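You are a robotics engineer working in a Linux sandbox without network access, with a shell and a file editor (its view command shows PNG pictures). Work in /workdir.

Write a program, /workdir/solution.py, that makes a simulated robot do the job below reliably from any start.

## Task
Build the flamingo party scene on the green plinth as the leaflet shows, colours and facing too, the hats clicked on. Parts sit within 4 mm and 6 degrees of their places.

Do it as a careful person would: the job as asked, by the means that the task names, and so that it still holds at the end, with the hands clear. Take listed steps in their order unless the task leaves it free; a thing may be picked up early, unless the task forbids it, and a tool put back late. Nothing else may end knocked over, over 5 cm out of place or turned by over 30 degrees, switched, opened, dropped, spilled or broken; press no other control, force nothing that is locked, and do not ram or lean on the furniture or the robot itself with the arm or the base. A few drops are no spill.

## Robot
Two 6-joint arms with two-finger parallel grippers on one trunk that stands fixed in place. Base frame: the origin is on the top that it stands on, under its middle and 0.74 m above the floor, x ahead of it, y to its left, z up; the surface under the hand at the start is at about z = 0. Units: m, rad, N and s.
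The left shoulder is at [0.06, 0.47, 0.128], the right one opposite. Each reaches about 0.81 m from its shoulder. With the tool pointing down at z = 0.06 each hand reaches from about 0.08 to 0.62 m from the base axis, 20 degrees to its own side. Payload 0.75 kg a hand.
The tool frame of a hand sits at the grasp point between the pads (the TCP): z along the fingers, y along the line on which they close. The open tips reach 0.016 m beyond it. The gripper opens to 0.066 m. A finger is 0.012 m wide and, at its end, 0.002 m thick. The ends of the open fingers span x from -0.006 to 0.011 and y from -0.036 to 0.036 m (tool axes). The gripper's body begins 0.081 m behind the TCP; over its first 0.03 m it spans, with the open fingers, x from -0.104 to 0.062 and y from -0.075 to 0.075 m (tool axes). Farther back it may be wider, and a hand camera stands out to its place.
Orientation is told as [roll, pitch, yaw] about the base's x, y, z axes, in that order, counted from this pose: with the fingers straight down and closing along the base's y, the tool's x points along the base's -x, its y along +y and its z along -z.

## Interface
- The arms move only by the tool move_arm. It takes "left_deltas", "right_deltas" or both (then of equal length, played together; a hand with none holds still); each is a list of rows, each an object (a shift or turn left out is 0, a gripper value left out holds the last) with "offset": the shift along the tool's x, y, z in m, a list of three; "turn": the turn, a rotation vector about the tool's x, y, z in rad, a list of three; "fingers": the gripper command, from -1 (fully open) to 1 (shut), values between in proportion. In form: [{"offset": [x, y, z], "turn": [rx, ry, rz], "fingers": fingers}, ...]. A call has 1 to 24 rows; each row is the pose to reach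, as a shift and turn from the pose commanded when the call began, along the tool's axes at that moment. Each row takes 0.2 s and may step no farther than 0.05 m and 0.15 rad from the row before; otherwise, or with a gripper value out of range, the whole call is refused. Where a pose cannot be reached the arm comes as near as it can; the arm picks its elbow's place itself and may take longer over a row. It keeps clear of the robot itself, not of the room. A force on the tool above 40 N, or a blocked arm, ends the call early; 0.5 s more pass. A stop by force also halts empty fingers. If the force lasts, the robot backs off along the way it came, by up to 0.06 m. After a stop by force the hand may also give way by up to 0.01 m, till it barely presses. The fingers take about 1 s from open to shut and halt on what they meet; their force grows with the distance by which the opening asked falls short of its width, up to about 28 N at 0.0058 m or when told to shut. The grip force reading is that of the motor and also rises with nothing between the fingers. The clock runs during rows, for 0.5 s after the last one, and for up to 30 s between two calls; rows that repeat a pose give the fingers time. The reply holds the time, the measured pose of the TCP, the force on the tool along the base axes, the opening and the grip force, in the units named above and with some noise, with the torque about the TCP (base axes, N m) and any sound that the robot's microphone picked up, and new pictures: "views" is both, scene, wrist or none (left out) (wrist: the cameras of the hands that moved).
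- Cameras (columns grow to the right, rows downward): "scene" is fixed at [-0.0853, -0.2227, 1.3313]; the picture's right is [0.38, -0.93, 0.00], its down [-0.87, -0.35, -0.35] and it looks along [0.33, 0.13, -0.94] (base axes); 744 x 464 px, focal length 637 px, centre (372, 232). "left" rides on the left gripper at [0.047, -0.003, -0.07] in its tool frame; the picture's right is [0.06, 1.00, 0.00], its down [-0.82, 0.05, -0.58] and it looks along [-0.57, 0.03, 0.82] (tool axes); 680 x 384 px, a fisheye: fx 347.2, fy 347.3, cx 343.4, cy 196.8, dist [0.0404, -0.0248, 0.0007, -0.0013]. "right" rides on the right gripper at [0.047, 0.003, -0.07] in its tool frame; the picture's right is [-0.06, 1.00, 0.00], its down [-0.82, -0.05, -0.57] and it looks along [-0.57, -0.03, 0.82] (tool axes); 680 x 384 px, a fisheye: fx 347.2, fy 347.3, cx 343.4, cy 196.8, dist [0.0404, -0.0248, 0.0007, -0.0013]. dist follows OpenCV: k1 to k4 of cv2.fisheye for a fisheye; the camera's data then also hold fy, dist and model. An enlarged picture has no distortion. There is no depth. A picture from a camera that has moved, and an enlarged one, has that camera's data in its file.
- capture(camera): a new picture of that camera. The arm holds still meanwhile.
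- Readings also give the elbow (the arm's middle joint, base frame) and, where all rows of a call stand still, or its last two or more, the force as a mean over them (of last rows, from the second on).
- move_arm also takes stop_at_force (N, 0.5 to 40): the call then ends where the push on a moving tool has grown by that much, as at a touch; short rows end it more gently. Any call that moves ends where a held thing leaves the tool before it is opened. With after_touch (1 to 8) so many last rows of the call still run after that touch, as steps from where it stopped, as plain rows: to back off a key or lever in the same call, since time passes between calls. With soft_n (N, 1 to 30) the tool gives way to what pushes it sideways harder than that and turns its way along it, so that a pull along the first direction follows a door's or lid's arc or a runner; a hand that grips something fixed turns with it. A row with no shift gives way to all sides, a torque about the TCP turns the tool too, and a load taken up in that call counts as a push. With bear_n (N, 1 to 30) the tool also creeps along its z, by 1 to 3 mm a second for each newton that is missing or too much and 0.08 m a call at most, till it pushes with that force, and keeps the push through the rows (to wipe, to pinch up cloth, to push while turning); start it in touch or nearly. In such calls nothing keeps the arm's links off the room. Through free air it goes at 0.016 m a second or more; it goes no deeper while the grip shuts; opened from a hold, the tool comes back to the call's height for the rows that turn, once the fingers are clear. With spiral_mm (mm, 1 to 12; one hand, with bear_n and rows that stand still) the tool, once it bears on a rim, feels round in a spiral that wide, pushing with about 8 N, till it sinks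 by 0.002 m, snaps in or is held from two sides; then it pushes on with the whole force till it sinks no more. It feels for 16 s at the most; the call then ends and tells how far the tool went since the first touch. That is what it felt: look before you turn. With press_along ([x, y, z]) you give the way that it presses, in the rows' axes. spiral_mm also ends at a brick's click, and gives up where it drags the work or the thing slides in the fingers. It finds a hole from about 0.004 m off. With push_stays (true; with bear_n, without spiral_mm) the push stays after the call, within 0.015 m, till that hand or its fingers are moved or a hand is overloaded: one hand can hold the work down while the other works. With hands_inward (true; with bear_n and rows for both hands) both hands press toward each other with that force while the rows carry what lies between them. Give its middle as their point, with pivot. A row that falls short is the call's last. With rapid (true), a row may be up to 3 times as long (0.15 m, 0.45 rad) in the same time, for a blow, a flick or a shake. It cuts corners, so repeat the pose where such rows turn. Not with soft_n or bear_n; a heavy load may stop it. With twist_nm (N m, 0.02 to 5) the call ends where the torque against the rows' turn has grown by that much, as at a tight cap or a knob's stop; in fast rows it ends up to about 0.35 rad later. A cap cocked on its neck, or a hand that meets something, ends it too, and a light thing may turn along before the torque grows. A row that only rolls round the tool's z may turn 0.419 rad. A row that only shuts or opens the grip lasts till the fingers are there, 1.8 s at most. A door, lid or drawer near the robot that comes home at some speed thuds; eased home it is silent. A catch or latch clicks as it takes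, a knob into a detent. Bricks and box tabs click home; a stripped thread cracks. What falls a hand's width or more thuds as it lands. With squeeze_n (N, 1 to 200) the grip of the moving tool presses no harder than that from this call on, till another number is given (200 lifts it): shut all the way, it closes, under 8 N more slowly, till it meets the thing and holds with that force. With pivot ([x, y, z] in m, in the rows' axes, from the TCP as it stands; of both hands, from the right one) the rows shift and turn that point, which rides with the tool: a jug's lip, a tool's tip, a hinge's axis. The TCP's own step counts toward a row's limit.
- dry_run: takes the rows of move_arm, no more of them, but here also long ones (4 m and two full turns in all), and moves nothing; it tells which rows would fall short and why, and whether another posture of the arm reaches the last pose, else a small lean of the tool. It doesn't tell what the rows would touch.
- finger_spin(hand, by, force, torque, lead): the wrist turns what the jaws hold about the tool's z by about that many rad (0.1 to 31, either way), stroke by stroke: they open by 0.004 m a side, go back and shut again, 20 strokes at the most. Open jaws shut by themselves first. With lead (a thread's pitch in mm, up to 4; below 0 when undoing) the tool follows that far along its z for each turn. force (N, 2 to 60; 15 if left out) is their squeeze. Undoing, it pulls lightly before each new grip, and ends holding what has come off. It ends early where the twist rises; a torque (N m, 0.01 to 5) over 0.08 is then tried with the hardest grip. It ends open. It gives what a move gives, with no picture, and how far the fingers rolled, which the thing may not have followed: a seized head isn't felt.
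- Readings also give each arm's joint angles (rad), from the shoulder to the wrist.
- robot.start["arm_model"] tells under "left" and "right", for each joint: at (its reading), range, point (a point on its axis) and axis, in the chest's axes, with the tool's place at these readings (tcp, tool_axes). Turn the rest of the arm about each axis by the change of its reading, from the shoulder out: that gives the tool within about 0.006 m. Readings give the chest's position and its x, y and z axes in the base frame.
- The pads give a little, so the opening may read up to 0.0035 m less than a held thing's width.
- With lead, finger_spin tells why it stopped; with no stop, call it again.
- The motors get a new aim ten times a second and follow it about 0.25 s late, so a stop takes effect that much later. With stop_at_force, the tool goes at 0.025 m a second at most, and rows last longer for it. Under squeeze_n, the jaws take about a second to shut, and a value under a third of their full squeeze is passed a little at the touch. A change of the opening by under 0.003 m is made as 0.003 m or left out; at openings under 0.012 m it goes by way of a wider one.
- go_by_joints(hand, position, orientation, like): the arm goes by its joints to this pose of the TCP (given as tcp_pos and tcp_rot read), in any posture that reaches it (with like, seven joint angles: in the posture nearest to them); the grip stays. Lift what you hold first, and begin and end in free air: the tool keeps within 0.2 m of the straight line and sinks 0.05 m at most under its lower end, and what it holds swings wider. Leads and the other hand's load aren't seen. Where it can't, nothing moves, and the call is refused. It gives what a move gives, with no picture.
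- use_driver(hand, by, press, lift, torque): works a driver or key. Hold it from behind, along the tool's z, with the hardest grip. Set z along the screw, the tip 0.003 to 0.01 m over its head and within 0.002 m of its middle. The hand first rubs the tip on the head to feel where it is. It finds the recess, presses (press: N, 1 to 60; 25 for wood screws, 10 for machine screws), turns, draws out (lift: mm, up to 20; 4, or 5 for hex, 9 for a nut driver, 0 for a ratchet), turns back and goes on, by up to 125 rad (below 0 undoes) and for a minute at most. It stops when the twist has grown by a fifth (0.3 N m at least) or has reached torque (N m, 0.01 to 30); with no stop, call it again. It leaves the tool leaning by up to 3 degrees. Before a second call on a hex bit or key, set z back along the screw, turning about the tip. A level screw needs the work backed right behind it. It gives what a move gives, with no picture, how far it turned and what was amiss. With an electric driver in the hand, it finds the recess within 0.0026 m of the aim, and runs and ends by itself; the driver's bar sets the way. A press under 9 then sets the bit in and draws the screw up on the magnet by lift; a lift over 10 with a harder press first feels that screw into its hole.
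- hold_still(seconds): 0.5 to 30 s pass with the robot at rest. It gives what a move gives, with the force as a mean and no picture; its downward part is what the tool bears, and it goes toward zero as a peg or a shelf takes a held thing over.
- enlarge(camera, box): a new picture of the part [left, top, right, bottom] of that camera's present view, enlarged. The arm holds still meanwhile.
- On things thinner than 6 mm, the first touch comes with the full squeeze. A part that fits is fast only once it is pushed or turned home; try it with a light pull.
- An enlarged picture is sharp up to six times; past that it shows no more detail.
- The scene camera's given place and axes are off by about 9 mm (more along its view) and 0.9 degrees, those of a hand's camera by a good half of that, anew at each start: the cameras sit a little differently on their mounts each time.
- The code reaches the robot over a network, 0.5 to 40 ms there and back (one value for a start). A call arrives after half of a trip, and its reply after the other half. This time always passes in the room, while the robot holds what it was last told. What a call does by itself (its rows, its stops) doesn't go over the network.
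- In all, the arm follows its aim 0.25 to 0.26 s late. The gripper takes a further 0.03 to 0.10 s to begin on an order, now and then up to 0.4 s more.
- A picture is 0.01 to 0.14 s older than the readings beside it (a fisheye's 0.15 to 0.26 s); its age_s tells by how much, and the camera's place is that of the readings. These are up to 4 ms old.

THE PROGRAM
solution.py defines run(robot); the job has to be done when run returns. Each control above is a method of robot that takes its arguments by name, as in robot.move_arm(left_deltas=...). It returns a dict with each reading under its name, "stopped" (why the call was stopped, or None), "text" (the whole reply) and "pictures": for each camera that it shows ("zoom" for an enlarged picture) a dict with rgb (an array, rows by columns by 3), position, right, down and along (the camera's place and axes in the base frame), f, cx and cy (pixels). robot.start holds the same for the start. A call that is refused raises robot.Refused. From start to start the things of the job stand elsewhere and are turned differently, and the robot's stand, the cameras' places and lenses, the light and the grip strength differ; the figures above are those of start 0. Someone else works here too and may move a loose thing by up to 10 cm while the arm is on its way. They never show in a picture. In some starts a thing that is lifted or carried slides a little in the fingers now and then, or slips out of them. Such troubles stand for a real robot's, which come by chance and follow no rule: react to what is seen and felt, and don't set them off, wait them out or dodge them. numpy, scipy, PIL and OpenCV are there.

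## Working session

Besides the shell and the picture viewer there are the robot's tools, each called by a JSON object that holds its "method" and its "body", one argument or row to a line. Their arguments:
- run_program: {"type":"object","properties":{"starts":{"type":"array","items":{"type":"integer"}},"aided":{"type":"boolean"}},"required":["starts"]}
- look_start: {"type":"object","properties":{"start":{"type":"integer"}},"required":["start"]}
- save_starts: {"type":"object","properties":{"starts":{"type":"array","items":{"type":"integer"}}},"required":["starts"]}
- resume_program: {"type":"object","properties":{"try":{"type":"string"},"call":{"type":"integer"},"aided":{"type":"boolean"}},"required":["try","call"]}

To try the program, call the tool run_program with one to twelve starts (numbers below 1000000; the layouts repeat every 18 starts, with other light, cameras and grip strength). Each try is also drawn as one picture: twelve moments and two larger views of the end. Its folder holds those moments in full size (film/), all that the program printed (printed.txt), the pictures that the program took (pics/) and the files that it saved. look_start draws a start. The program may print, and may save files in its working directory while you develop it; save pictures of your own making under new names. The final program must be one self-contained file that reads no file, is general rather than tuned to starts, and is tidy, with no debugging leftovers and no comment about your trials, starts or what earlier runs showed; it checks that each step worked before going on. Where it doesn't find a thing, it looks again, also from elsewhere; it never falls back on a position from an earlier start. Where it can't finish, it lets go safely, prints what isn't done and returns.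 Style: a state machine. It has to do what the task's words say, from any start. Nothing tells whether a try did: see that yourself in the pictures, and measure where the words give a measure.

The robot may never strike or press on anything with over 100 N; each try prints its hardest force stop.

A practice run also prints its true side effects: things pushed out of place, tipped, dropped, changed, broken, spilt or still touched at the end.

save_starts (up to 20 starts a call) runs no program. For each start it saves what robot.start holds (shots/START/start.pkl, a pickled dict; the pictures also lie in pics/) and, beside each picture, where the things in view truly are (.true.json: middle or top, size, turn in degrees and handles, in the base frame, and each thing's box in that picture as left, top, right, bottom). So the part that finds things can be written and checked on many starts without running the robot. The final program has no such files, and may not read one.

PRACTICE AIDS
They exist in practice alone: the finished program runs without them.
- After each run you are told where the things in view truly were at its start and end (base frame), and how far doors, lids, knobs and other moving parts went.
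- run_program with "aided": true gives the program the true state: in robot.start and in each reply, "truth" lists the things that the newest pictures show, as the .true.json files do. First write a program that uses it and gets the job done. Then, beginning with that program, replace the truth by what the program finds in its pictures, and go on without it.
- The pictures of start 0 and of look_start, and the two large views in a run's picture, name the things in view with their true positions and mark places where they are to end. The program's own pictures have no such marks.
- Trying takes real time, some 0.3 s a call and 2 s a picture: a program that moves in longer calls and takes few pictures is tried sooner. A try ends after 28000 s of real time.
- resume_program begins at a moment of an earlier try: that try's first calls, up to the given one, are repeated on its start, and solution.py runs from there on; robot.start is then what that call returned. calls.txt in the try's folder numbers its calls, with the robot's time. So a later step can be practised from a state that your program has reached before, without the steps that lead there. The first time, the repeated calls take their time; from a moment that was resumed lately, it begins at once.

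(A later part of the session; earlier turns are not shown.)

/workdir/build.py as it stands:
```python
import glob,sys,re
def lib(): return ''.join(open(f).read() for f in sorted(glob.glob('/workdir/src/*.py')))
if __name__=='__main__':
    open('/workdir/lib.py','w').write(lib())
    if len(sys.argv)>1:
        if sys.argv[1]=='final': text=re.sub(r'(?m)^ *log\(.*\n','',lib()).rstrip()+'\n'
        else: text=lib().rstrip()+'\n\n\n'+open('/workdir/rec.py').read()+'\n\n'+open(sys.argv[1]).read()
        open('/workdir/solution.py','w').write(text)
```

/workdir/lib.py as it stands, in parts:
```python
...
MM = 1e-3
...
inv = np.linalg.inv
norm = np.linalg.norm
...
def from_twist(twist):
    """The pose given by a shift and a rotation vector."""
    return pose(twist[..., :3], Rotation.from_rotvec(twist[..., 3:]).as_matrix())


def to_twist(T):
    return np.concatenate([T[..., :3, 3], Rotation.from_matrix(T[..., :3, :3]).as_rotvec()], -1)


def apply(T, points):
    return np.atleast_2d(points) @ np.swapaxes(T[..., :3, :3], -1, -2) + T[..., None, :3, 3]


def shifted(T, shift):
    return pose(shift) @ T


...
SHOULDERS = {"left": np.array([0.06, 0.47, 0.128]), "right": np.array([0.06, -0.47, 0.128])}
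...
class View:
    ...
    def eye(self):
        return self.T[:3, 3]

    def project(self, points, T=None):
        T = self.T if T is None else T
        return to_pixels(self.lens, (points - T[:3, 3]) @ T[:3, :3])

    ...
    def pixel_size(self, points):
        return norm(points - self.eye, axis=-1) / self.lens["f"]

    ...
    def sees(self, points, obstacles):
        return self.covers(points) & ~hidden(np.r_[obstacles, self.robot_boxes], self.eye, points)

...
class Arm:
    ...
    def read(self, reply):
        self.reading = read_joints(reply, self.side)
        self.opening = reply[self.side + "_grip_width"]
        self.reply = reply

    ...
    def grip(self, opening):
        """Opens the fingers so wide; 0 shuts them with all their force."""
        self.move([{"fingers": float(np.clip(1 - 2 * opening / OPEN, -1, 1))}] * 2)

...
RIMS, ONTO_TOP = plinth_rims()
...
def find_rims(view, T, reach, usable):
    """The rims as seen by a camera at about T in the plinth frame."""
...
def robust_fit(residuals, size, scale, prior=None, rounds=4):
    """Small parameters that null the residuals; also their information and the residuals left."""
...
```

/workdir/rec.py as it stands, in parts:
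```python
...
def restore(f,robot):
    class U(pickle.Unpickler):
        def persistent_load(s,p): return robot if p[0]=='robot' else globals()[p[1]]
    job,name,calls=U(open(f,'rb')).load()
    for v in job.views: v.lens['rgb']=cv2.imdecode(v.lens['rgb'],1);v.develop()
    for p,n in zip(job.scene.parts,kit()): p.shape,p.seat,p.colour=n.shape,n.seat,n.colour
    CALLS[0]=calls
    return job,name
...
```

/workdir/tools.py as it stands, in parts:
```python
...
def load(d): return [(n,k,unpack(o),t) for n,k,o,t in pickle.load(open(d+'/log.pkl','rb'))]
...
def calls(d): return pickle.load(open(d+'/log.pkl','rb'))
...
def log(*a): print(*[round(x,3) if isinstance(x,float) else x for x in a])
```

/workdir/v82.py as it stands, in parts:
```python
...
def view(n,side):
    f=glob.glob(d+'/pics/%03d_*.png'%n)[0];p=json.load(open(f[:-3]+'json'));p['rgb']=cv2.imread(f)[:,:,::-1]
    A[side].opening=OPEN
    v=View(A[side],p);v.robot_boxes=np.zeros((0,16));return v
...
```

{"method": "resume_program", "body": {
  "try": "039_start103",
  "call": 546,
  "aided": true
}}

```text
start 103: the program ran to its end; ended at 1012 s after 1 calls; force stops 0; side effects: fs purple tall is still touched; picture: runs/040_start103/film.png
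truly, at the start (base frame, m): flamingo figure middle [0.377, 0.23, 0.067], turned -90.0 degrees; flamingo figure middle [0.377, 0.15, 0.061], turned -90.0 degrees; balloon bunch middle [0.327, 0.23, 0.03], turned -90.0 degrees; balloon bunch middle [0.327, 0.15, 0.03], turned -90.0 degrees; balloon bunch middle [0.277, 0.19, 0.03], turned -90.0 degrees; backdrop middle [0.427, 0.19, 0.091], turned -90.0 degrees; tall balloon middle [0.377, -0.346, 0.065], turned -90.0 degrees; tall balloon middle [0.418, -0.224, 0.065], turned -90.0 degrees; short balloon middle [0.332, -0.305, 0.045], turned -90.0 degrees; short balloon middle [0.313, -0.289, 0.029], turned -162.0 degrees; tall balloon middle [0.416, -0.304, 0.065], turned -90.0 degrees; tall balloon middle [0.378, -0.264, 0.065], turned -90.0 degrees; short balloon middle [0.45, -0.174, 0.011], turned -111.0 degrees; short balloon middle [0.428, -0.121, 0.013], turned 28.0 degrees; toy present middle [0.243, -0.452, 0.014], turned 163.0 degrees; toy present middle [0.176, -0.073, 0.02], turned 19.0 degrees
truly, at the end (base frame, m): flamingo figure middle [0.268, -0.007, 0.079], turned -91.0 degrees; flamingo figure middle [0.272, -0.077, 0.076], turned 89.0 degrees; balloon bunch middle [0.213, 0.018, 0.042], turned -91.0 degrees; balloon bunch middle [0.24, -0.044, 0.044], turned -91.0 degrees; balloon bunch middle [0.212, -0.106, 0.045], turned -90.0 degrees; backdrop middle [0.426, 0.19, 0.094], turned -91.0 degrees; tall balloon middle [0.369, -0.347, 0.083], turned -90.0 degrees; tall balloon middle [0.414, -0.223, 0.079], turned -90.0 degrees; short balloon middle [0.257, 0.04, 0.056], turned -45.0 degrees; short balloon middle [0.234, 0.068, 0.055], turned -59.0 degrees; tall balloon middle [0.408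, -0.303, 0.082], turned -90.0 degrees; tall balloon middle [0.373, -0.263, 0.08], turned -90.0 degrees; short balloon middle [0.257, -0.126, 0.061], turned 75.0 degrees; short balloon middle [0.232, -0.152, 0.062], turned 84.0 degrees; toy present middle [0.212, -0.028, 0.035], turned -91.0 degrees; toy present middle [0.212, -0.062, 0.036], turned -1.0 degrees
t: 1011.8
left_tcp_pos: [0.2245, 0.4196, 0.3008]
left_tcp_rot: [-0.047, 0.018, 0.002]
left_ft_force: [2.0, 0.1, 1.2]
left_moment: [-0.02, -0.08, -0.01]
left_grip_width: 0.0655
left_grasp_force: 0.0
left_joint angles: [0.239, -0.576, 0.0, 1.848, 0.052, 1.876, 0.257]
left_elbow: [-0.0498, 0.497, 0.4121]
right_tcp_pos: [0.3696, -0.349, 0.1352]
right_tcp_rot: [0.101, -0.363, 0.398]
right_ft_force: [2.7, 5.0, -20.3]
right_moment: [-0.04, -0.27, -0.07]
right_grip_width: 0.0189
right_grasp_force: 33.0
right_joint angles: [0.29, -0.244, 0.0, 2.199, 0.185, 0.845, -0.227]
right_elbow: [0.0459, -0.474, 0.434]
right joints allow a turn about the tool's z of: [3.142, -2.793]
chest position: [0.0, 0.0, 0.
Traceback (most recent call last):
  File "solution.py", line 2415, in run
    try: main(Rec(robot))
         ~~~~^^^^^^^^^^^^
  File "solution.py", line 2424, in main
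    a=Arm(robot,'right');b=Arm(robot,'left');a.other=b;b.other=a
  File "solution.py", line 432, in __init__
    self.lens = robot.start["pictures"][side]
                ~~~~~~~~~~~~~~~~~~~~~~~^^^^^^
KeyError: 'right'
```

```bash
cd /workdir; export OMP_NUM_THREADS=1 OPENBLAS_NUM_THREADS=1; cat src/j_landing.py; cat rec.py; ls runs | sed 's/_start.*//' | sort | uniq -c | tr '\n' ' '; ls runs/027_start40 | head -8
```

```text
# ------------------------------------------------------------------ seating

NEARBY = np.dstack(np.meshgrid(*[np.arange(-35, 36) * 0.1 * MM] * 2, indexing="ij"))


class Landing:
    """Brings a held part's foot into its seat. The joints stick and slip, so the part is made to hover
    again and again till it hangs right. Then the shoulder alone lowers it, on an arc that is known."""

    def __init__(self, grip, shape):
        self.grip, self.arm, self.shape, self.mouth = grip, grip.arm, shape, None
        self.belief = (1 + np.sum(NEARBY ** 2, -1) / (0.7 * MM) ** 2) ** -3     # where the seat truly is
        self.lag = np.zeros(6)

    def aim_at(self, mouth, T):
        """Takes the mouth's turn that suits a part hanging at the pose T."""
        if self.shape.turns == 0:
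            self.mouth = pose(mouth[:3, 3], frame(mouth[:3, 2], T[:3, 0]))
        else:
            self.mouth = nearest_turn(mouth, self.shape, T)
        self.arm.heard_snap = False

    def joints(self, twist):
        return self.arm.joints_for(self.mouth @ from_twist(twist) @ self.grip.G)

    def foot(self, q=None):
        """The foot's shift and turn from the mouth."""
        return to_twist(inv(self.mouth) @ self.arm.tool_at(self.arm.q if q is None else q) @ inv(self.grip.G))

    @property
    def depth(self):
        return -self.foot()[2]

    def swung(self, q, height):
        """The joint angles with the shoulder turned till the foot is at the height."""
        for _ in range(2):
            now, then = self.foot(q + np.outer((0, 1e-3), SHOULDER))[:, 2]
            q = q + SHOULDER * 1e-3 * (height - now) / (then - now)
        return q

    def enters(self, foot):
        """For each place where the seat may be, the chance that the foot enters it."""
        play = np.maximum(self.shape.play - [abs(foot[5]) * self.shape.span, 0], 0.02 * MM)
        edges = np.tanh((NEARBY - foot[:2] + [[[play]], [[-play]]]) / (0.4 * MM))
        return np.prod(edges[0] - edges[1], -1) / 4

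    def hover(self):
        """Hovers till the foot hangs over the likeliest place."""
        chances = cv2.filter2D(self.belief, -1, self.enters(np.zeros(6)), borderType=cv2.BORDER_CONSTANT)
        wanted = np.r_[NEARBY.reshape(-1, 2)[chances.argmax()], 0, 0, 0, 0]
        for fussiness in np.linspace(0.88, 0.1, 30):
            q = self.joints(wanted - self.lag * [1, 1, 0, 0, 0, 1])
            self.arm.follow([self.swung(q, 15 * MM)] * 2, self.swung(q, 6 * MM - self.lag[2]), hold=2)
            foot = self.foot(self.swung(self.arm.q, 0))
            self.lag += 0.4 * (foot - wanted - (self.depth + 6 * MM) * np.eye(6)[2])
            log("   hover", 1000 * foot, -1000 * self.depth, float(np.sum(self.belief * self.enters(foot)) / chances.max()))
            if np.sum(self.belief * self.enters(foot)) > fussiness * chances.max():
                break
        return foot

    def touch_down(self):
        """One try; tells whether the foot went in. If not, the foot is lifted again."""
        foot, q = self.hover(), self.arm.q
        for aim, least, enough in np.array([(3.5, 1, 2.6), (7, 3.5, 3.5)]) * MM:
            self.arm.send(np.array([self.arm.aim_for(self.swung(q, -aim), SHOULDER)] * 2))
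            log("  touch", 1000 * foot[[0, 1, 5]], 1000 * self.foot()[:3], self.arm.reply[self.arm.side + "_ft_force"])
            if self.depth > enough:
                return True
            if self.depth < least:
                break
        if self.shape.chamfered and self.push(4.5 * MM, 3):
            return True
        if self.depth > -1.5 * MM:
            self.belief *= 1 - 0.85 * self.enters(foot)
        self.arm.send(np.array([self.arm.aim_for(self.swung(q, 10 * MM), -SHOULDER)] * 2))
        return False

    def push(self, depth, force=0.0):
        """Moves the foot straight down to the depth and presses there; tells whether it gets that deep."""
        q = self.joints(np.r_[self.foot()[:2], -depth, 0, 0, 0])
        torque = -force * rates(self.foot, q)[2]
        aim = self.arm.aim_for(q, np.clip((q - self.arm.q) / 0.005 + torque / 0.5, -1, 1)) + torque / STIFFNESS
        self.arm.send(np.linspace(self.arm.aim, aim, 3)[[1, 2, 2]])
        log("  push", 1000 * depth, force, 1000 * self.foot(), self.arm.reply[self.arm.side + "_ft_force"], [l for l in self.arm.reply["text"].split("\n") if not l.startswith(("left", "right", "chest", "t:"))])
        return self.depth > depth - 1.5 * MM

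    def slide_home(self):
        """Lets a loose fit down to the bottom of its seat."""
        self.push(0.65 * self.shape.depth)
        return any(self.push(self.shape.depth, force) for force in (1, 4, 7)) or self.depth > self.shape.depth - 3 * MM

    def click_home(self):
        """Presses a push fit harder and harder till it snaps. Where the fingers slide, they take it anew."""
        for _ in range(3):
            start = self.arm.q
            for force in range(3, 25, 3):
                if self.arm.heard_snap or self.depth > self.shape.depth + 2.5 * MM:
                    break
                self.push(self.depth, force)
            if self.arm.heard_snap:
                return True
            self.arm.follow(self.arm.q)
            self.arm.grip(self.grip.opening)
            self.arm.follow(start, hold=2)
            self.arm.grip(0)
        return False


import pickle, time, traceback, copy, os
LOG=[];CALLS=[0]
def pack(o):
    o=dict(o)
    if 'pictures' in o: o['pictures']={c:{**p,'rgb':np.zeros(0)} for c,p in o['pictures'].items()}
    return o
class Rec:
    def __init__(s,r): s.r=r; s.start=r.start; s.Refused=r.Refused; s.tag=''
    def __getattr__(s,n):
        def f(**kw):
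            CALLS[0]+=1
            o=getattr(s.r,n)(**kw); LOG.append((n,kw,pack(o),s.tag)); s.t=o.get('t',s.__dict__.get('t',0)); return o
        return f
def log(*a): print(*[round(x,3) if isinstance(x,float) else x for x in a],file=open('dev.txt','a'))
class Pk(pickle.Pickler):
    def persistent_id(s,o):
        if isinstance(o,Rec): return ('robot',)
        if isinstance(o,type) and globals().get(o.__name__) is o and o.__module__==Rec.__module__: return ('class',o.__name__)
    def reducer_override(s,o):
        if type(o).__module__==Rec.__module__ and not isinstance(o,type):
            d=dict(o.__dict__)
            if isinstance(o,View):
                d['lens']={**d['lens'],'rgb':cv2.imencode('.jpg',np.ascontiguousarray(d['lens']['rgb'],'u1'),[1,97])[1]};del d['rgb'],d['paints']
            if isinstance(o,Arm): d['reply']=pack(d['reply']);d['lens']={**d['lens'],'rgb':np.zeros(d['lens']['rgb'].shape[:2]+(0,))}
            return object.__new__,(type(o),),d
        return NotImplemented
def save(o,f):
    with open(f,'wb') as h: Pk(h).dump(o)
def restore(f,robot):
    class U(pickle.Unpickler):
        def persistent_load(s,p): return robot if p[0]=='robot' else globals()[p[1]]
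    job,name,calls=U(open(f,'rb')).load()
    for v in job.views: v.lens['rgb']=cv2.imdecode(v.lens['rgb'],1);v.develop()
    for p,n in zip(job.scene.parts,kit()): p.shape,p.seat,p.colour=n.shape,n.seat,n.colour
    CALLS[0]=calls
    return job,name
def step(job,state,robot):
    """runs one state, logging and saving"""
    robot.tag=state.__name__;t=time.process_time()
    if job.scene is not None: save((job,state.__name__,CALLS[0]),'s%04d_%s.pkl'%(CALLS[0],state.__name__))
    log('==',CALLS[0],state.__name__,job.part,'t=%.0f cpu=%.0f'%(robot.__dict__.get('t',0),t))
    return state()
def run(robot):
    np.set_printoptions(precision=2,suppress=True,linewidth=200)
    try: main(Rec(robot))
    except Exception: log(traceback.format_exc()); print(traceback.format_exc()[-600:])
    finally: pickle.dump(LOG,open('log.pkl','wb'))
      1 002       1 003       1 004       2 005       1 006       1 007       1 008       1 009       1 010       1 011       3 012      12 013       3 014       2 015       2 016       1 017       1 018       1 019       1 020       1 022       1 023      10 026      12 027      12 028      12 029      12 030       1 031       1 032       1 033      12 034       5 035       8 036       1 037       1 038      12 039       1 040 calls.txt
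dev.txt
film
film.png
log.pkl
pics
printed.txt
s0070_choose.pkl
```

```bash
cd /workdir && export OMP_NUM_THREADS=1 OPENBLAS_NUM_THREADS=1; cat > lifts.py <<'EOF'
"""lifts.py RUNS: each lift out of a rack: lean before, drift of the foot, force"""
from tools import *
out=[]
for run in sys.argv[1:]:
  for d in sorted(glob.glob('/workdir/runs/%03d_start*'%int(run))):
    if not os.path.exists(d+'/log.pkl'): continue
    L=calls(d)
    for f in sorted(glob.glob(d+'/s*_grasp.pkl')):
        c=int(os.path.basename(f)[1:5])
        try: job=restore(f,None)[0]
        except Exception as e: continue
        p=job.part;a=job.grip.arm
        if p.T[2,2]<0.95 or p.handled or p.shape.kind in('present','hat'): continue
        if c+3>len(L) or L[c+2][3]!='grasp': continue
        o1,o2=L[c+1][2],L[c+2][2]
        a.read(L[c][2]);T0=a.tool;a.read(o1);T1=a.tool;q1=a.q;G=inv(p.T)@T1;a.read(o2);T2=a.tool
        P2=T2@inv(G)
        rows=L[c+2][1][a.side+'_deltas']
        out.append(dict(d=d[-12:],c=c,part=str(p),side=a.side,lean=p.T[:2,2]*1000,foot=(P2-p.T)[:3,3]*1000,head=(T2-T1)[:3,3]*1000,f1=np.array(o1[a.side+'_ft_force']),f2=np.array(o2[a.side+'_ft_force']),
                        rows=len(rows),rise=norm(rows[-1]['offset'])*1000,pos=p.T[:3,3]*1000,gz=G[:3,2],gy=T1[:3,1],heard=[re.findall('heard.*',L[j][2]['text']) for j in (c+2,c+3)],err=(T1[:3,3]-(p.T@job.grip.G)[:3,3])*1000))
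pickle.dump(out,open('lifts.pkl','wb'))
EOF
time python3 lifts.py 26 27 28 29 36; python3 - <<'EOF'
import pickle,numpy as np
np.set_printoptions(precision=1,suppress=True,linewidth=200)
O=pickle.load(open('/workdir/lifts.pkl','rb'))
for kind in ('tall','short','flamingo','bunch','backdrop'):
    o=[x for x in O if kind in x['part']]
    fz=np.array([x['f2'][2] for x in o]);sh=np.array([x['rise']-x['head'][2] for x in o]);h=np.array([x['head'] for x in o])
    print(kind,len(o),'fz',np.percentile(fz,[0,1,10,50,90,100]),'short',np.percentile(sh,[0,10,50,90,99,100]),'head mean',h.mean(0),'sd',h.std(0))
    for x in sorted(o,key=lambda x:x['f2'][2])[:5]: print('   ',x['d'],x['c'],x['part'],x['side'],'lean',x['lean'],'head',x['head'],'foot',x['foot'],'f1',x['f1'],'f2',x['f2'],'rise %.0f'%x['rise'],x['heard'])
    print('  heard',[(x['d'],x['c'],x['heard']) for x in o if any(x['heard'])])
EOF
```

```text
tall 197 fz [-8.8 -8.  -7.4 -6.6 -5.8 -0.7] short [12.6 14.5 16.8 20.3 21.7 22.2] head mean [-0.3  0.  31.3] sd [0.7 0.7 1. ]
    /026_start22 503 purple tall balloon right lean [-50.2 -48.4] head [ 0.8 -0.8 30.2] foot [ 0.5 -1.  30.2] f1 [-3.  -1.6  4.1] f2 [ 0.   1.  -8.8] rise 47 [[], []]
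    /027_start38 558 purple tall balloon right lean [-46.8 -47.7] head [-0.2 -0.7 29.8] foot [-0.6 -1.1 29.7] f1 [1.3 0.1 6.5] f2 [ 1.3 -0.5 -8.6] rise 48 [[], []]
    /026_start22 597 pink tall balloon right lean [49.7 50.2] head [-0.3  0.2 29.9] foot [-0.9  0.2 29.9] f1 [-1.  -1.9  2.3] f2 [-0.7  0.9 -8. ] rise 46 [[], []]
    /026_start20 485 yellow tall balloon right lean [42.8 52.7] head [-0.7 -0.7 30.1] foot [-1.3 -1.4 30.2] f1 [-2.1 -0.2  3.5] f2 [ 0.   0.1 -7.8] rise 50 [[], []]
    /028_start53 783 purple tall balloon right lean [-50.7 -50.6] head [-0.3 -0.4 32.1] foot [-0.1 -0.5 32.1] f1 [ 0.5 -1.   6.8] f2 [ 1.2  0.6 -7.8] rise 46 [[], []]
  heard []
short 14 fz [-7.7 -7.6 -7.3 -6.5 -6.2 -5.9] short [ 8.8 10.6 14.5 17.9 18.4 18.4] head mean [ 0.2 -0.1 31.7] sd [0.5 0.8 0.9]
    /029_start67 265 pink short balloon right lean [1.2 4.9] head [-0.6 -0.6 30.8] foot [-0.6 -0.7 30.8] f1 [-5.7 -4.1 -0.2] f2 [ 0.4  0.6 -7.7] rise 41 [[], []]
    /027_start47 252 pink short balloon right lean [-2.   7.7] head [ 0.8  0.9 31.7] foot [ 0.2  0.8 31.7] f1 [-0.3 -0.6  6.9] f2 [ 0.9  0.6 -7.3] rise 46 [[], []]
    /029_start65 247 pink short balloon right lean [2.6 3.8] head [-0.3  0.1 30.7] foot [-0.8  0.1 30.8] f1 [-2.1 -1.7  7.5] f2 [ 1.   0.8 -7.3] rise 47 [[], []]
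    /028_start49 264 pink short balloon right lean [ 8.4 -0.2] head [-0.2 -0.4 31.1] foot [-0.4 -0.5 31.1] f1 [-7.7 -2.5  1.1] f2 [ 0.3  0.  -7. ] rise 40 [[], []]
    /026_start35 344 purple short balloon right lean [4.4 2.8] head [ 0.2  1.1 31.5] foot [ 0.4  1.4 31.5] f1 [-4.1 -2.7  4.3] f2 [ 0.1  1.3 -6.9] rise 50 [[], []]
  heard []
flamingo 101 fz [-7.7 -7.7 -7.1 -6.3 -4.4 -3.3] short [-19.5 -16.8  17.9  20.9  22.6  24.5] head mean [ 0.1  3.4 32. ] sd [0.6 6.3 2.1]
    /026_start22 373 orange flamingo left lean [ 0.9 -0.5] head [-0.2 13.1 36. ] foot [-0.1 13.4 35.9] f1 [-1.   1.5  4.2] f2 [-0.7 -0.7 -7.7] rise 54 [[], []]
    /028_start54 482 pink flamingo left lean [ 2.1 -0.3] head [ 0.3 14.2 34.1] foot [ 0.4 14.4 34.1] f1 [-2.9  1.2  5. ] f2 [-0.2 -0.4 -7.7] rise 53 [[], []]
    /036_start85 471 pink flamingo left lean [ 0.7 -0.4] head [ 1.7  0.5 31.5] foot [ 2.   1.2 31.6] f1 [-3.2  1.5  3.8] f2 [ 0.   0.2 -7.5] rise 49 [[], []]
    /029_start61 417 orange flamingo left lean [-1.  -0.9] head [-0.2  1.8 32.7] foot [ 0.1  1.9 32.7] f1 [ 11.9 -13.5   0.3] f2 [-2.5  2.3 -7.4] rise 35 [[], []]
    /026_start25 408 orange flamingo left lean [2.3 0.5] head [ 0.4 12.  34.3] foot [ 0.5 12.3 34.3] f1 [1.4 1.  6.4] f2 [-1.7 -0.9 -7.3] rise 54 [[], []]
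  heard []
bunch 161 fz [-8.4 -8.3 -7.7 -3.3 -1.9 -0.6] short [10.6 13.  15.6 18.  20.9 25.4] head mean [-6.3  6.5 32.5] sd [5.  4.5 1.3]
    /028_start59 216 purple bunch left lean [5.5 3.7] head [-0.5 -0.2 30.4] foot [-0.6 -0.1 30.4] f1 [-0.9  2.5  6.7] f2 [-1.4  0.  -8.4] rise 48 [[], []]
    /029_start65 216 purple bunch left lean [-8.1  7.6] head [-0.9  0.7 30.6] foot [-0.8  0.9 30.6] f1 [-1.5  1.6  7.3] f2 [ 0.  -0.7 -8.4] rise 47 [[], []]
    /029_start67 224 purple bunch left lean [-7.9  7.1] head [-0.3  1.3 31.6] foot [-0.2  1.5 31.6] f1 [2.  0.1 9.8] f2 [-1.   0.8 -8.2] rise 46 [[], []]
    /036_start98 262 purple bunch left lean [13.9 -2.6] head [ 0.5  0.1 30.2] foot [ 0.7  0.2 30.2] f1 [-0.4  1.7  4.7] f2 [-0.3 -0.4 -8.1] rise 47 [[], []]
    /026_start19 197 purple bunch left lean [-2.   2.7] head [ 0.5  0.6 30.3] foot [ 0.5  0.8 30.4] f1 [ 1.8 -1.2  5.1] f2 [-0.3 -0.1 -8. ] rise 46 [[], []]
  heard []
backdrop 49 fz [-8.6 -8.3 -7.6 -6.7 -5.7 -2.6] short [18.7 20.3 23.  24.7 26.1 26.9] head mean [-0.3  0.8 30.6] sd [0.7 0.5 2.5]
    /028_start59 902 pale backdrop left lean [0.2 0.3] head [-0.6  1.5 29.6] foot [-0.7  3.  29.6] f1 [0.  0.1 5.7] f2 [-0.5 -0.1 -8.6] rise 53 [[], []]
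    /029_start61 706 pale backdrop left lean [-1.   0.2] head [-0.   0.1 30.6] foot [ 0.   1.  30.6] f1 [-6.9  1.7  0.6] f2 [-1.5 -0.7 -7.9] rise 51 [[], []]
    /026_start19 633 pale backdrop left lean [ 0.8 -1.6] head [-0.1  0.8 29.7] foot [-0.2  2.  29.7] f1 [-2.1  1.9  4.8] f2 [ 0.1 -1.4 -7.8] rise 53 [[], []]
    /036_start85 718 pale backdrop left lean [2.9 1.1] head [-1.6  2.6 39.1] foot [-1.2  3.7 39.1] f1 [ 2.7 -0.3  6.8] f2 [-3.   0.3 -7.7] rise 59 [[], []]
    /027_start36 794 pale backdrop left lean [ 3.1 -1.2] head [-0.4 -0.  29.5] foot [-0.4  1.1 29.5] f1 [0.6 0.7 7. ] f2 [-1.3  0.1 -7.6] rise 53 [[], []]
  heard []
real	0m41.344s
user	0m38.207s
sys	0m1.417s
```

```bash
cd /workdir && export OMP_NUM_THREADS=1 OPENBLAS_NUM_THREADS=1; grep -n "def fit_camera" -A42 src/e_plinth.py; grep -n "^RIMS\|^def rims\|^def plinth_rims\|RIM_" -B1 -A14 src/e_plinth.py | sed -n 1,70p; cat > c2.py <<'EOF'
from tools import *
F=[]
for run in (26,27,28,29,36):
  for d in sorted(glob.glob('/workdir/runs/%03d_start*'%run)):
    if not os.path.exists(d+'/log.pkl'): continue
    L=calls(d)
    for i in range(2,len(L)):
        n,k,o,t=L[i]
        if t=='grasp' and n=='move_arm' and L[i-1][3]=='grasp' and L[i-1][0]=='move_arm' and 'fingers' in next(iter(L[i-1][1].values()))[0]:
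            s=next(iter(k))[:-7];F.append((o[s+'_ft_force'][2],norm((np.array(o[s+'_tcp_pos'])-SHOULDERS[s])[:2]),d[-11:],i+1))
F.sort();print(len(F));print(F[:12])
EOF
python3 c2.py
```

```text
83:def fit_camera(view, T, reaches, usable, slack):
84-    """Refines the camera's pose T in the plinth frame; slack is how far off that may be."""
85-    guess = T
86-    for reach in reaches:
87-        points, pixels, normals = find_rims(view, T, reach, usable)
88-        x, information, left = robust_fit(
89-            lambda v: np.sum((view.project(points, T @ from_twist(v)) - pixels) * normals, 1), 6, reach / 5,
90-            lambda v: to_twist(inv(guess) @ T @ from_twist(v)) / slack)
91-        T = T @ from_twist(x)
92-    return T, information, int(np.sum(np.abs(left) < 0.35 * reach))
93-
94-
95-def top_map(view, T, half=(0.13, 0.19)):
96-    """The view redrawn in the plane z = 0 as seen from T, one pixel to a millimetre."""
97-    x, y = np.meshgrid(*(np.arange(-h, h, MM) for h in half), indexing="ij")
98-    pixels = view.project(np.dstack([x, y, 0 * x]), T)
99-    return view.sample(pixels) * view.inside(pixels, 0)[..., None]
100-
101-
102-def match_openings(view, T):
103-    """Pairs the dark spots in the green with the plinth's openings: a score and a better T."""
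104-    rgb = top_map(view, T)
105-    green = is_paint(rgb, "green")
106-    if green.sum() < 8000:
107-        return 0, T
108-    green &= rgb[..., 1] > 0.75 * np.median(rgb[green, 1])
109-    contours, tree = cv2.findContours(green.astype("u1"), cv2.RETR_CCOMP, cv2.CHAIN_APPROX_NONE)
110-    spots = np.array([c[:, 0, ::-1].mean(0) - np.array(green.shape) / 2 for c, links in zip(contours, tree[0])
111-                      if links[3] >= 0 and cv2.contourArea(c) > 15]).reshape(-1, 2)[:40] * MM
112-    if len(spots) < 6:
113-        return 0, T
114-    model = np.r_[SLOTS[:, :2], HOLES]
115-    turned = model @ turn(2, np.arange(-0.14, 0.15, 0.02))[:, :2, :2]
116-    offsets = spots[:, None] - turned[:, None]
117-    best, distances = 0, None
118-    for offset in offsets:
119-        trials = norm(offset - offset.reshape(-1, 1, 1, 2), axis=-1)
120-        scores = np.exp(-(trials.min(2) / (5 * MM)) ** 2).sum(1)
121-        if scores.max() > best:
122-            best, distances = scores.max(), trials[scores.argmax()]
123-    paired = distances.min(1) < 9 * MM
124-    points = np.pad(model[distances.argmin(1)[paired]], ((0, 0), (0, 1)))
125-    pixels = view.project(np.pad(spots[paired], ((0, 0), (0, 1))), T)
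13-
14:def plinth_rims():
15-    """Points on the rims of the plinth's top, with the directions that lead onto the top."""
16-    points, onto = [], []
17-    for x, y, *half in np.r_[SLOTS, [[0, 0, *PLINTH_HALF]]]:
18-        outer = half[0] == PLINTH_HALF[0]
19-        for k, sign in itertools.product((0, 1), (-1, 1)):
20-            count = int(half[1 - k] / (2.5 * MM) if outer else np.clip(half[1 - k] / (0.7 * MM), 6, 32))
21-            across, along = np.eye(3)[k] * sign, np.eye(3)[1 - k]
22-            for t in np.linspace(-1, 1, count + 2)[1:-1]:
23-                points.append([x, y, 0] + across * half[k] + along * t * half[1 - k])
24-                onto.append(-across if outer else across)
25-    for (x, y), outward in itertools.product(HOLES, heading(np.arange(24) * 15 * DEG)):
26-        points.append([x, y, 0] + HOLE_RADIUS * outward)
27-        onto.append(outward)
28-    return np.array(points), np.array(onto)
--
30-
31:RIMS, ONTO_TOP = plinth_rims()
32-
33-
34-def scan_lines(view, pixels, normals, reach):
35-    """The colours along each pixel's normal, at half-pixel steps."""
36-    steps = np.arange(-reach - 3, reach + 3.1, 0.5)
37-    along = normals[:, None, ::-1] * [1, -1]
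38-    line = pixels[:, None] + steps[:, None] * normals[:, None]
39-    return steps, sum(view.sample(line + k * along) for k in (-0.7, 0, 0.7)) / 3
40-
41-
42-def strongest(steps, strength, score):
43-    """Where along each line the score peaks, to a fraction of a step, and that step's index."""
44-    i = np.argmax(score[:, 6:-6], 1) + 6
45-    a, b, c = (strength[np.arange(len(i)), i + k] for k in (-1, 0, 1))
1007
[(-9.6, np.float64(0.3110057555737514), '029_start67', 560), (-9.2, np.float64(0.2663484935192989), '029_start71', 360), (-9.1, np.float64(0.25290814538088724), '026_start24', 466), (-9.1, np.float64(0.3170429781591133), '027_start40', 361), (-9.1, np.float64(0.34899233515938427), '027_start44', 98), (-9.0, np.float64(0.24078639911755814), '026_start23', 80), (-9.0, np.float64(0.2516117048151774), '036_start96', 541), (-9.0, np.float64(0.3394465200882166), '027_start36', 629), (-8.9, np.float64(0.15642282442150185), '029_start62', 81), (-8.9, np.float64(0.1878166393054673), '036_start85', 81), (-8.9, np.float64(0.21455630962523567), '028_start58', 81), (-8.8, np.float64(0.38241763819154573), '026_start22', 506)]
```

```bash
cd /workdir && export OMP_NUM_THREADS=1 OPENBLAS_NUM_THREADS=1; sed -n 46,82p src/e_plinth.py; grep -n "fit_camera(" src/*.py; grep -n "register(" src/*.py; grep -n "def robust_fit" -A16 src/*.py
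```

```text
    return steps[i] + 0.5 * np.clip(0.5 * (a - c) / np.minimum(a - 2 * b + c, -1e-9), -1, 1), i, (b >= a) & (b >= c)


def image_normals(view, points, tangents, outward, T=None):
    pixels = view.project(points, T)
    normals = unit((view.project(points + 1e-4 * tangents, T) - pixels)[:, ::-1] * [1, -1])
    side = np.sum((view.project(points + 1e-4 * outward, T) - pixels) * normals, 1)
    return pixels, normals * np.where(side < 0, -1, 1)[:, None]


def find_rims(view, T, reach, usable):
    """The rims as seen by a camera at about T in the plinth frame."""
    points, onto = RIMS[usable], ONTO_TOP[usable]
    pixels, normals = image_normals(view, points, np.cross(onto, Z), onto, T)
    steps, colours = scan_lines(view, pixels, normals, reach)
    rise = 2 * ndimage.gaussian_filter1d(colours[..., 1], 1.5, axis=1, order=1)
    green = is_paint(colours, "green")
    shift, i, peaked = strongest(steps, rise, rise * np.roll(green, -4, 1))
    n = np.arange(len(i))
    good = peaked & (rise[n, i] > 4) & green[n, i + 4] & view.inside(pixels, reach + 3)
    return points[good], (pixels + shift[:, None] * normals)[good], normals[good]


def robust_fit(residuals, size, scale, prior=None, rounds=4):
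    """Small parameters that null the residuals; also their information and the residuals left."""
    x = np.zeros(size)
    prior = prior or (lambda v: v)
    for _ in range(rounds):
        r, p = residuals(x), prior(x)
        J = np.stack([residuals(x + d) - r for d in 1e-6 * np.eye(size)], 1) / 1e-6
        P = np.stack([prior(x + d) - p for d in 1e-6 * np.eye(size)], 1) / 1e-6
        weighted = J.T / (scale ** 2 + r ** 2)
        information = weighted @ J + P.T @ P
        x = x - np.linalg.solve(information, weighted @ r + P.T @ p)
    return x, information, residuals(x)


src/e_plinth.py:83:def fit_camera(view, T, reaches, usable, slack):
src/e_plinth.py:205:                T, information, count = fit_camera(view, T, (4, 3, 2), view.covers(RIMS, T), 0.02)
src/h_scene.py:292:                T, _, count = fit_camera(view, inv(self.plinth) @ view.T, reaches, usable,
src/h_scene.py:254:        found = self.register(views, 0.55) > 1
src/h_scene.py:282:    def register(self, views, share=0.3):
src/k_job.py:147:        scene.register(self.views)
src/k_job.py:314:        unsure = 2 - (scene.register_on(part.bearer, self.views) if part.bearer else scene.register(self.views))
src/k_job.py:430:        if not scene.register(views) and not reviewed:
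src/e_plinth.py:69:def robust_fit(residuals, size, scale, prior=None, rounds=4):
src/e_plinth.py-70-    """Small parameters that null the residuals; also their information and the residuals left."""
src/e_plinth.py-71-    x = np.zeros(size)
src/e_plinth.py-72-    prior = prior or (lambda v: v)
src/e_plinth.py-73-    for _ in range(rounds):
src/e_plinth.py-74-        r, p = residuals(x), prior(x)
src/e_plinth.py-75-        J = np.stack([residuals(x + d) - r for d in 1e-6 * np.eye(size)], 1) / 1e-6
src/e_plinth.py-76-        P = np.stack([prior(x + d) - p for d in 1e-6 * np.eye(size)], 1) / 1e-6
src/e_plinth.py-77-        weighted = J.T / (scale ** 2 + r ** 2)
src/e_plinth.py-78-        information = weighted @ J + P.T @ P
src/e_plinth.py-79-        x = x - np.linalg.solve(information, weighted @ r + P.T @ p)
src/e_plinth.py-80-    return x, information, residuals(x)
src/e_plinth.py-81-
src/e_plinth.py-82-
src/e_plinth.py-83-def fit_camera(view, T, reaches, usable, slack):
src/e_plinth.py-84-    """Refines the camera's pose T in the plinth frame; slack is how far off that may be."""
src/e_plinth.py-85-    guess = T
```

```bash
cd /workdir && export OMP_NUM_THREADS=1 OPENBLAS_NUM_THREADS=1; cat > reg.py <<'EOF'
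"""per-direction shares of rims found, with the plinth's belief shifted"""
from tools import *
def shares(S,view,P):
    things=S.things()+1.5*MM*np.eye(16)[15];rims=apply(P,RIMS);usable=view.sees(rims+.5*MM*Z,things)
    if usable.sum()<=20: return None
    size=view.pixel_size(rims[usable]).mean();reaches=[int(np.clip(r*MM/size,2,50)) for r in (7,3.5,2,1,.5)]
    T=guess=inv(P)@view.T;slack=np.repeat([3*MM,.006],3)
    for reach in reaches:
        points,pixels,normals=find_rims(view,T,reach,usable)
        x,_,left=robust_fit(lambda v:np.sum((view.project(points,T@from_twist(v))-pixels)*normals,1),6,reach/5,lambda v:to_twist(inv(guess)@T@from_twist(v))/slack);T=T@from_twist(x)
    good=points[np.abs(left)<.35*reach];m=(RIMS[:,None]==good).all(-1).any(1);ax=np.abs(ONTO_TOP[:,1])>np.abs(ONTO_TOP[:,0])
    return [m.sum(),usable.sum(),(m&~ax).sum(),(usable&~ax).sum(),(m&ax).sum(),(usable&ax).sum(),*(1000*(view.T@inv(T))[:2,3]-1000*S.plinth[:2,3])]
SH=[(0,0),(0,5),(0,-9),(0,14),(0,-14),(0,25),(9,0),(-14,0),(10,10)]
out=[]
fs=[f for run in sys.argv[2:] for f in sorted(glob.glob('/workdir/runs/%03d_start*/s*_insert.pkl'%int(run)))]
for f in fs[::3]:
    job=restore(f,None)[0]
    if job.part.bearer: continue
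    S=job.scene
    for v in job.views:
        r=[shares(S,v,shifted(S.plinth,np.r_[s,0]*MM)) for s in SH]
        out.append((f[14:],str(job.part),r))
pickle.dump((SH,out),open(sys.argv[1],'wb'))
EOF
(python3 reg.py reg_a.pkl 27 & python3 reg.py reg_b.pkl 36 26; wait); python3 - <<'EOF'
import pickle,numpy as np
np.set_printoptions(precision=2,suppress=True,linewidth=200)
SH,O=pickle.load(open('/workdir/reg_a.pkl','rb'));O+=pickle.load(open('/workdir/reg_b.pkl','rb'))[1]
print(len(O))
for k,s in enumerate(SH):
    R=np.array([o[2][k] for o in O if o[2][k]],float)
    ok=R[:,0]>np.maximum(16,.3*R[:,1]);right=np.hypot(R[:,6],R[:,7])<2.5
    sx=R[:,2]/R[:,3].clip(1);sy=R[:,4]/R[:,5].clip(1);m=np.minimum(sx,sy)
    print(s,'accepted right',(ok&right).sum(),'wrong',(ok&~right).sum(),'of',len(R),'| min share right',np.percentile(m[ok&right],[0,1,5,20,50]) if (ok&right).any() else '', 'wrong',np.percentile(m[ok&~right],[0,50,80,95,100]) if (ok&~right).any() else '')
R=np.array([o[2][0] for o in O if o[2][0]],float);print('usable y',np.percentile(R[:,5],[0,1,5,50]),'x',np.percentile(R[:,3],[0,1,5,50]))
EOF
```

```text
360
(0, 0) accepted right 360 wrong 0 of 360 | min share right [0.28 0.38 0.56 0.69 0.8 ] wrong 
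(0, 5) accepted right 358 wrong 2 of 360 | min share right [0.24 0.33 0.46 0.61 0.74] wrong [0.43 0.49 0.53 0.55 0.56]
(0, -9) accepted right 298 wrong 37 of 360 | min share right [0.08 0.16 0.42 0.58 0.68] wrong [0.   0.04 0.31 0.59 0.68]
(0, 14) accepted right 90 wrong 121 of 359 | min share right [0.21 0.33 0.49 0.56 0.67] wrong [0.   0.03 0.14 0.27 0.55]
(0, -14) accepted right 98 wrong 134 of 359 | min share right [0.22 0.3  0.39 0.54 0.7 ] wrong [0.   0.02 0.1  0.3  0.44]
(0, 25) accepted right 6 wrong 57 of 359 | min share right [0.25 0.25 0.26 0.3  0.5 ] wrong [0.   0.05 0.1  0.23 0.29]
(9, 0) accepted right 227 wrong 18 of 360 | min share right [0.11 0.2  0.4  0.51 0.61] wrong [0.   0.08 0.29 0.4  0.42]
(-14, 0) accepted right 26 wrong 11 of 359 | min share right [0.26 0.27 0.32 0.47 0.64] wrong [0.05 0.11 0.22 0.27 0.31]
(10, 10) accepted right 66 wrong 49 of 360 | min share right [0.02 0.12 0.39 0.54 0.66] wrong [0.   0.02 0.09 0.28 0.55]
usable y [ 6.    8.59 18.95 43.  ] x [ 7. 12. 16. 90.]
```

```bash
cd /workdir && grep -n "find_rims(" src/*.py; sed -n 196,215p src/e_plinth.py; sed -n 244,262p src/h_scene.py; grep -n "top_heavy" src/*.py; grep -n "withdraw(" src/*.py
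```

```text
src/e_plinth.py:56:def find_rims(view, T, reach, usable):
src/e_plinth.py:87:        points, pixels, normals = find_rims(view, T, reach, usable)

    x = np.zeros(len(spread))
    for rough in (True, False):
        plinth, sightings = adopt(x), []
        for view in views:
            view.place()
            T = inv(plinth) @ view.T
            score, T = match_openings(view, T) if rough else (np.inf, T)
            if score > 5:
                T, information, count = fit_camera(view, T, (4, 3, 2), view.covers(RIMS, T), 0.02)
                if count > 200:
                    doubt = inv(information) + np.diag(np.repeat([0.2 * MM, 0.0006], 3) ** 2)
                    sightings.append((view, T, inv(np.linalg.cholesky(doubt))))
        x = least_squares(residuals, x, loss="soft_l1", f_scale=2, x_scale=spread, max_nfev=25).x
    if min(sum(s[0].arm is arm for s in sightings) for arm in arms) < 4:
        raise Setback("the plinth was seen too seldom to calibrate on")
    plinth = adopt(x)
    for view in views:
        view.place()
    return plinth
    def move_plinth(self, plinth):
        for part in self.parts:
            if part.seated:
                part.T = plinth @ inv(self.plinth) @ part.T
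        self.plinth = plinth

    def find_plinth(self, views):
        """Looks for a plinth that may have been moved. It is found if its rims show in two of the views."""
        before, openings = self.plinth, np.r_[SLOTS, np.c_[HOLES, np.full(HOLES.shape, HOLE_RADIUS)]]
        self.move_plinth(match_top(views, before, PLINTH_HALF, bit("green"), openings))
        found = self.register(views, 0.55) > 1
        if not found:
            self.move_plinth(before)
        return found

    def follow_stands(self, views):
        """Finds the racks and the mat anew. What stood on one of them has gone along with it."""
        loose, carried = [part for part in self.parts if part.T is not None and not part.seated], []
        for stands, paints in ((self.racks, ["wood"]), (self.mat, ["dark", "wood", "green"])):
src/f_shapes.py:64:        self.top_heavy = self.turns == 0 and self.height > 0.1
src/h_scene.py:141:        leans = part.shape.top_heavy and norm(middle[:2]) > 3.75 * MM
src/k_job.py:149:        if part.shape.top_heavy:
src/k_job.py:273:        if (part.bearer or part.shape.top_heavy) and self.scene.in_seat(part, part.T):
src/k_job.py:343:        return self.lean if part.shape.top_heavy else self.release
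src/k_job.py:50:                    self.withdraw(hand)
src/k_job.py:90:    def withdraw(self, hand, rise=0.0):
src/k_job.py:104:        self.withdraw(self.grip.hand(self.scene.obstacles()))
src/k_job.py:129:            self.withdraw(hand, LIFT - HOVER)
src/k_job.py:276:        self.withdraw(self.loaded_hand(), LIFT)
src/k_job.py:341:            self.withdraw(self.loaded_hand(), LIFT)
src/k_job.py:383:                self.withdraw(self.loaded_hand(), LIFT)
src/k_job.py:398:            self.withdraw(self.loaded_hand(), LIFT)
```

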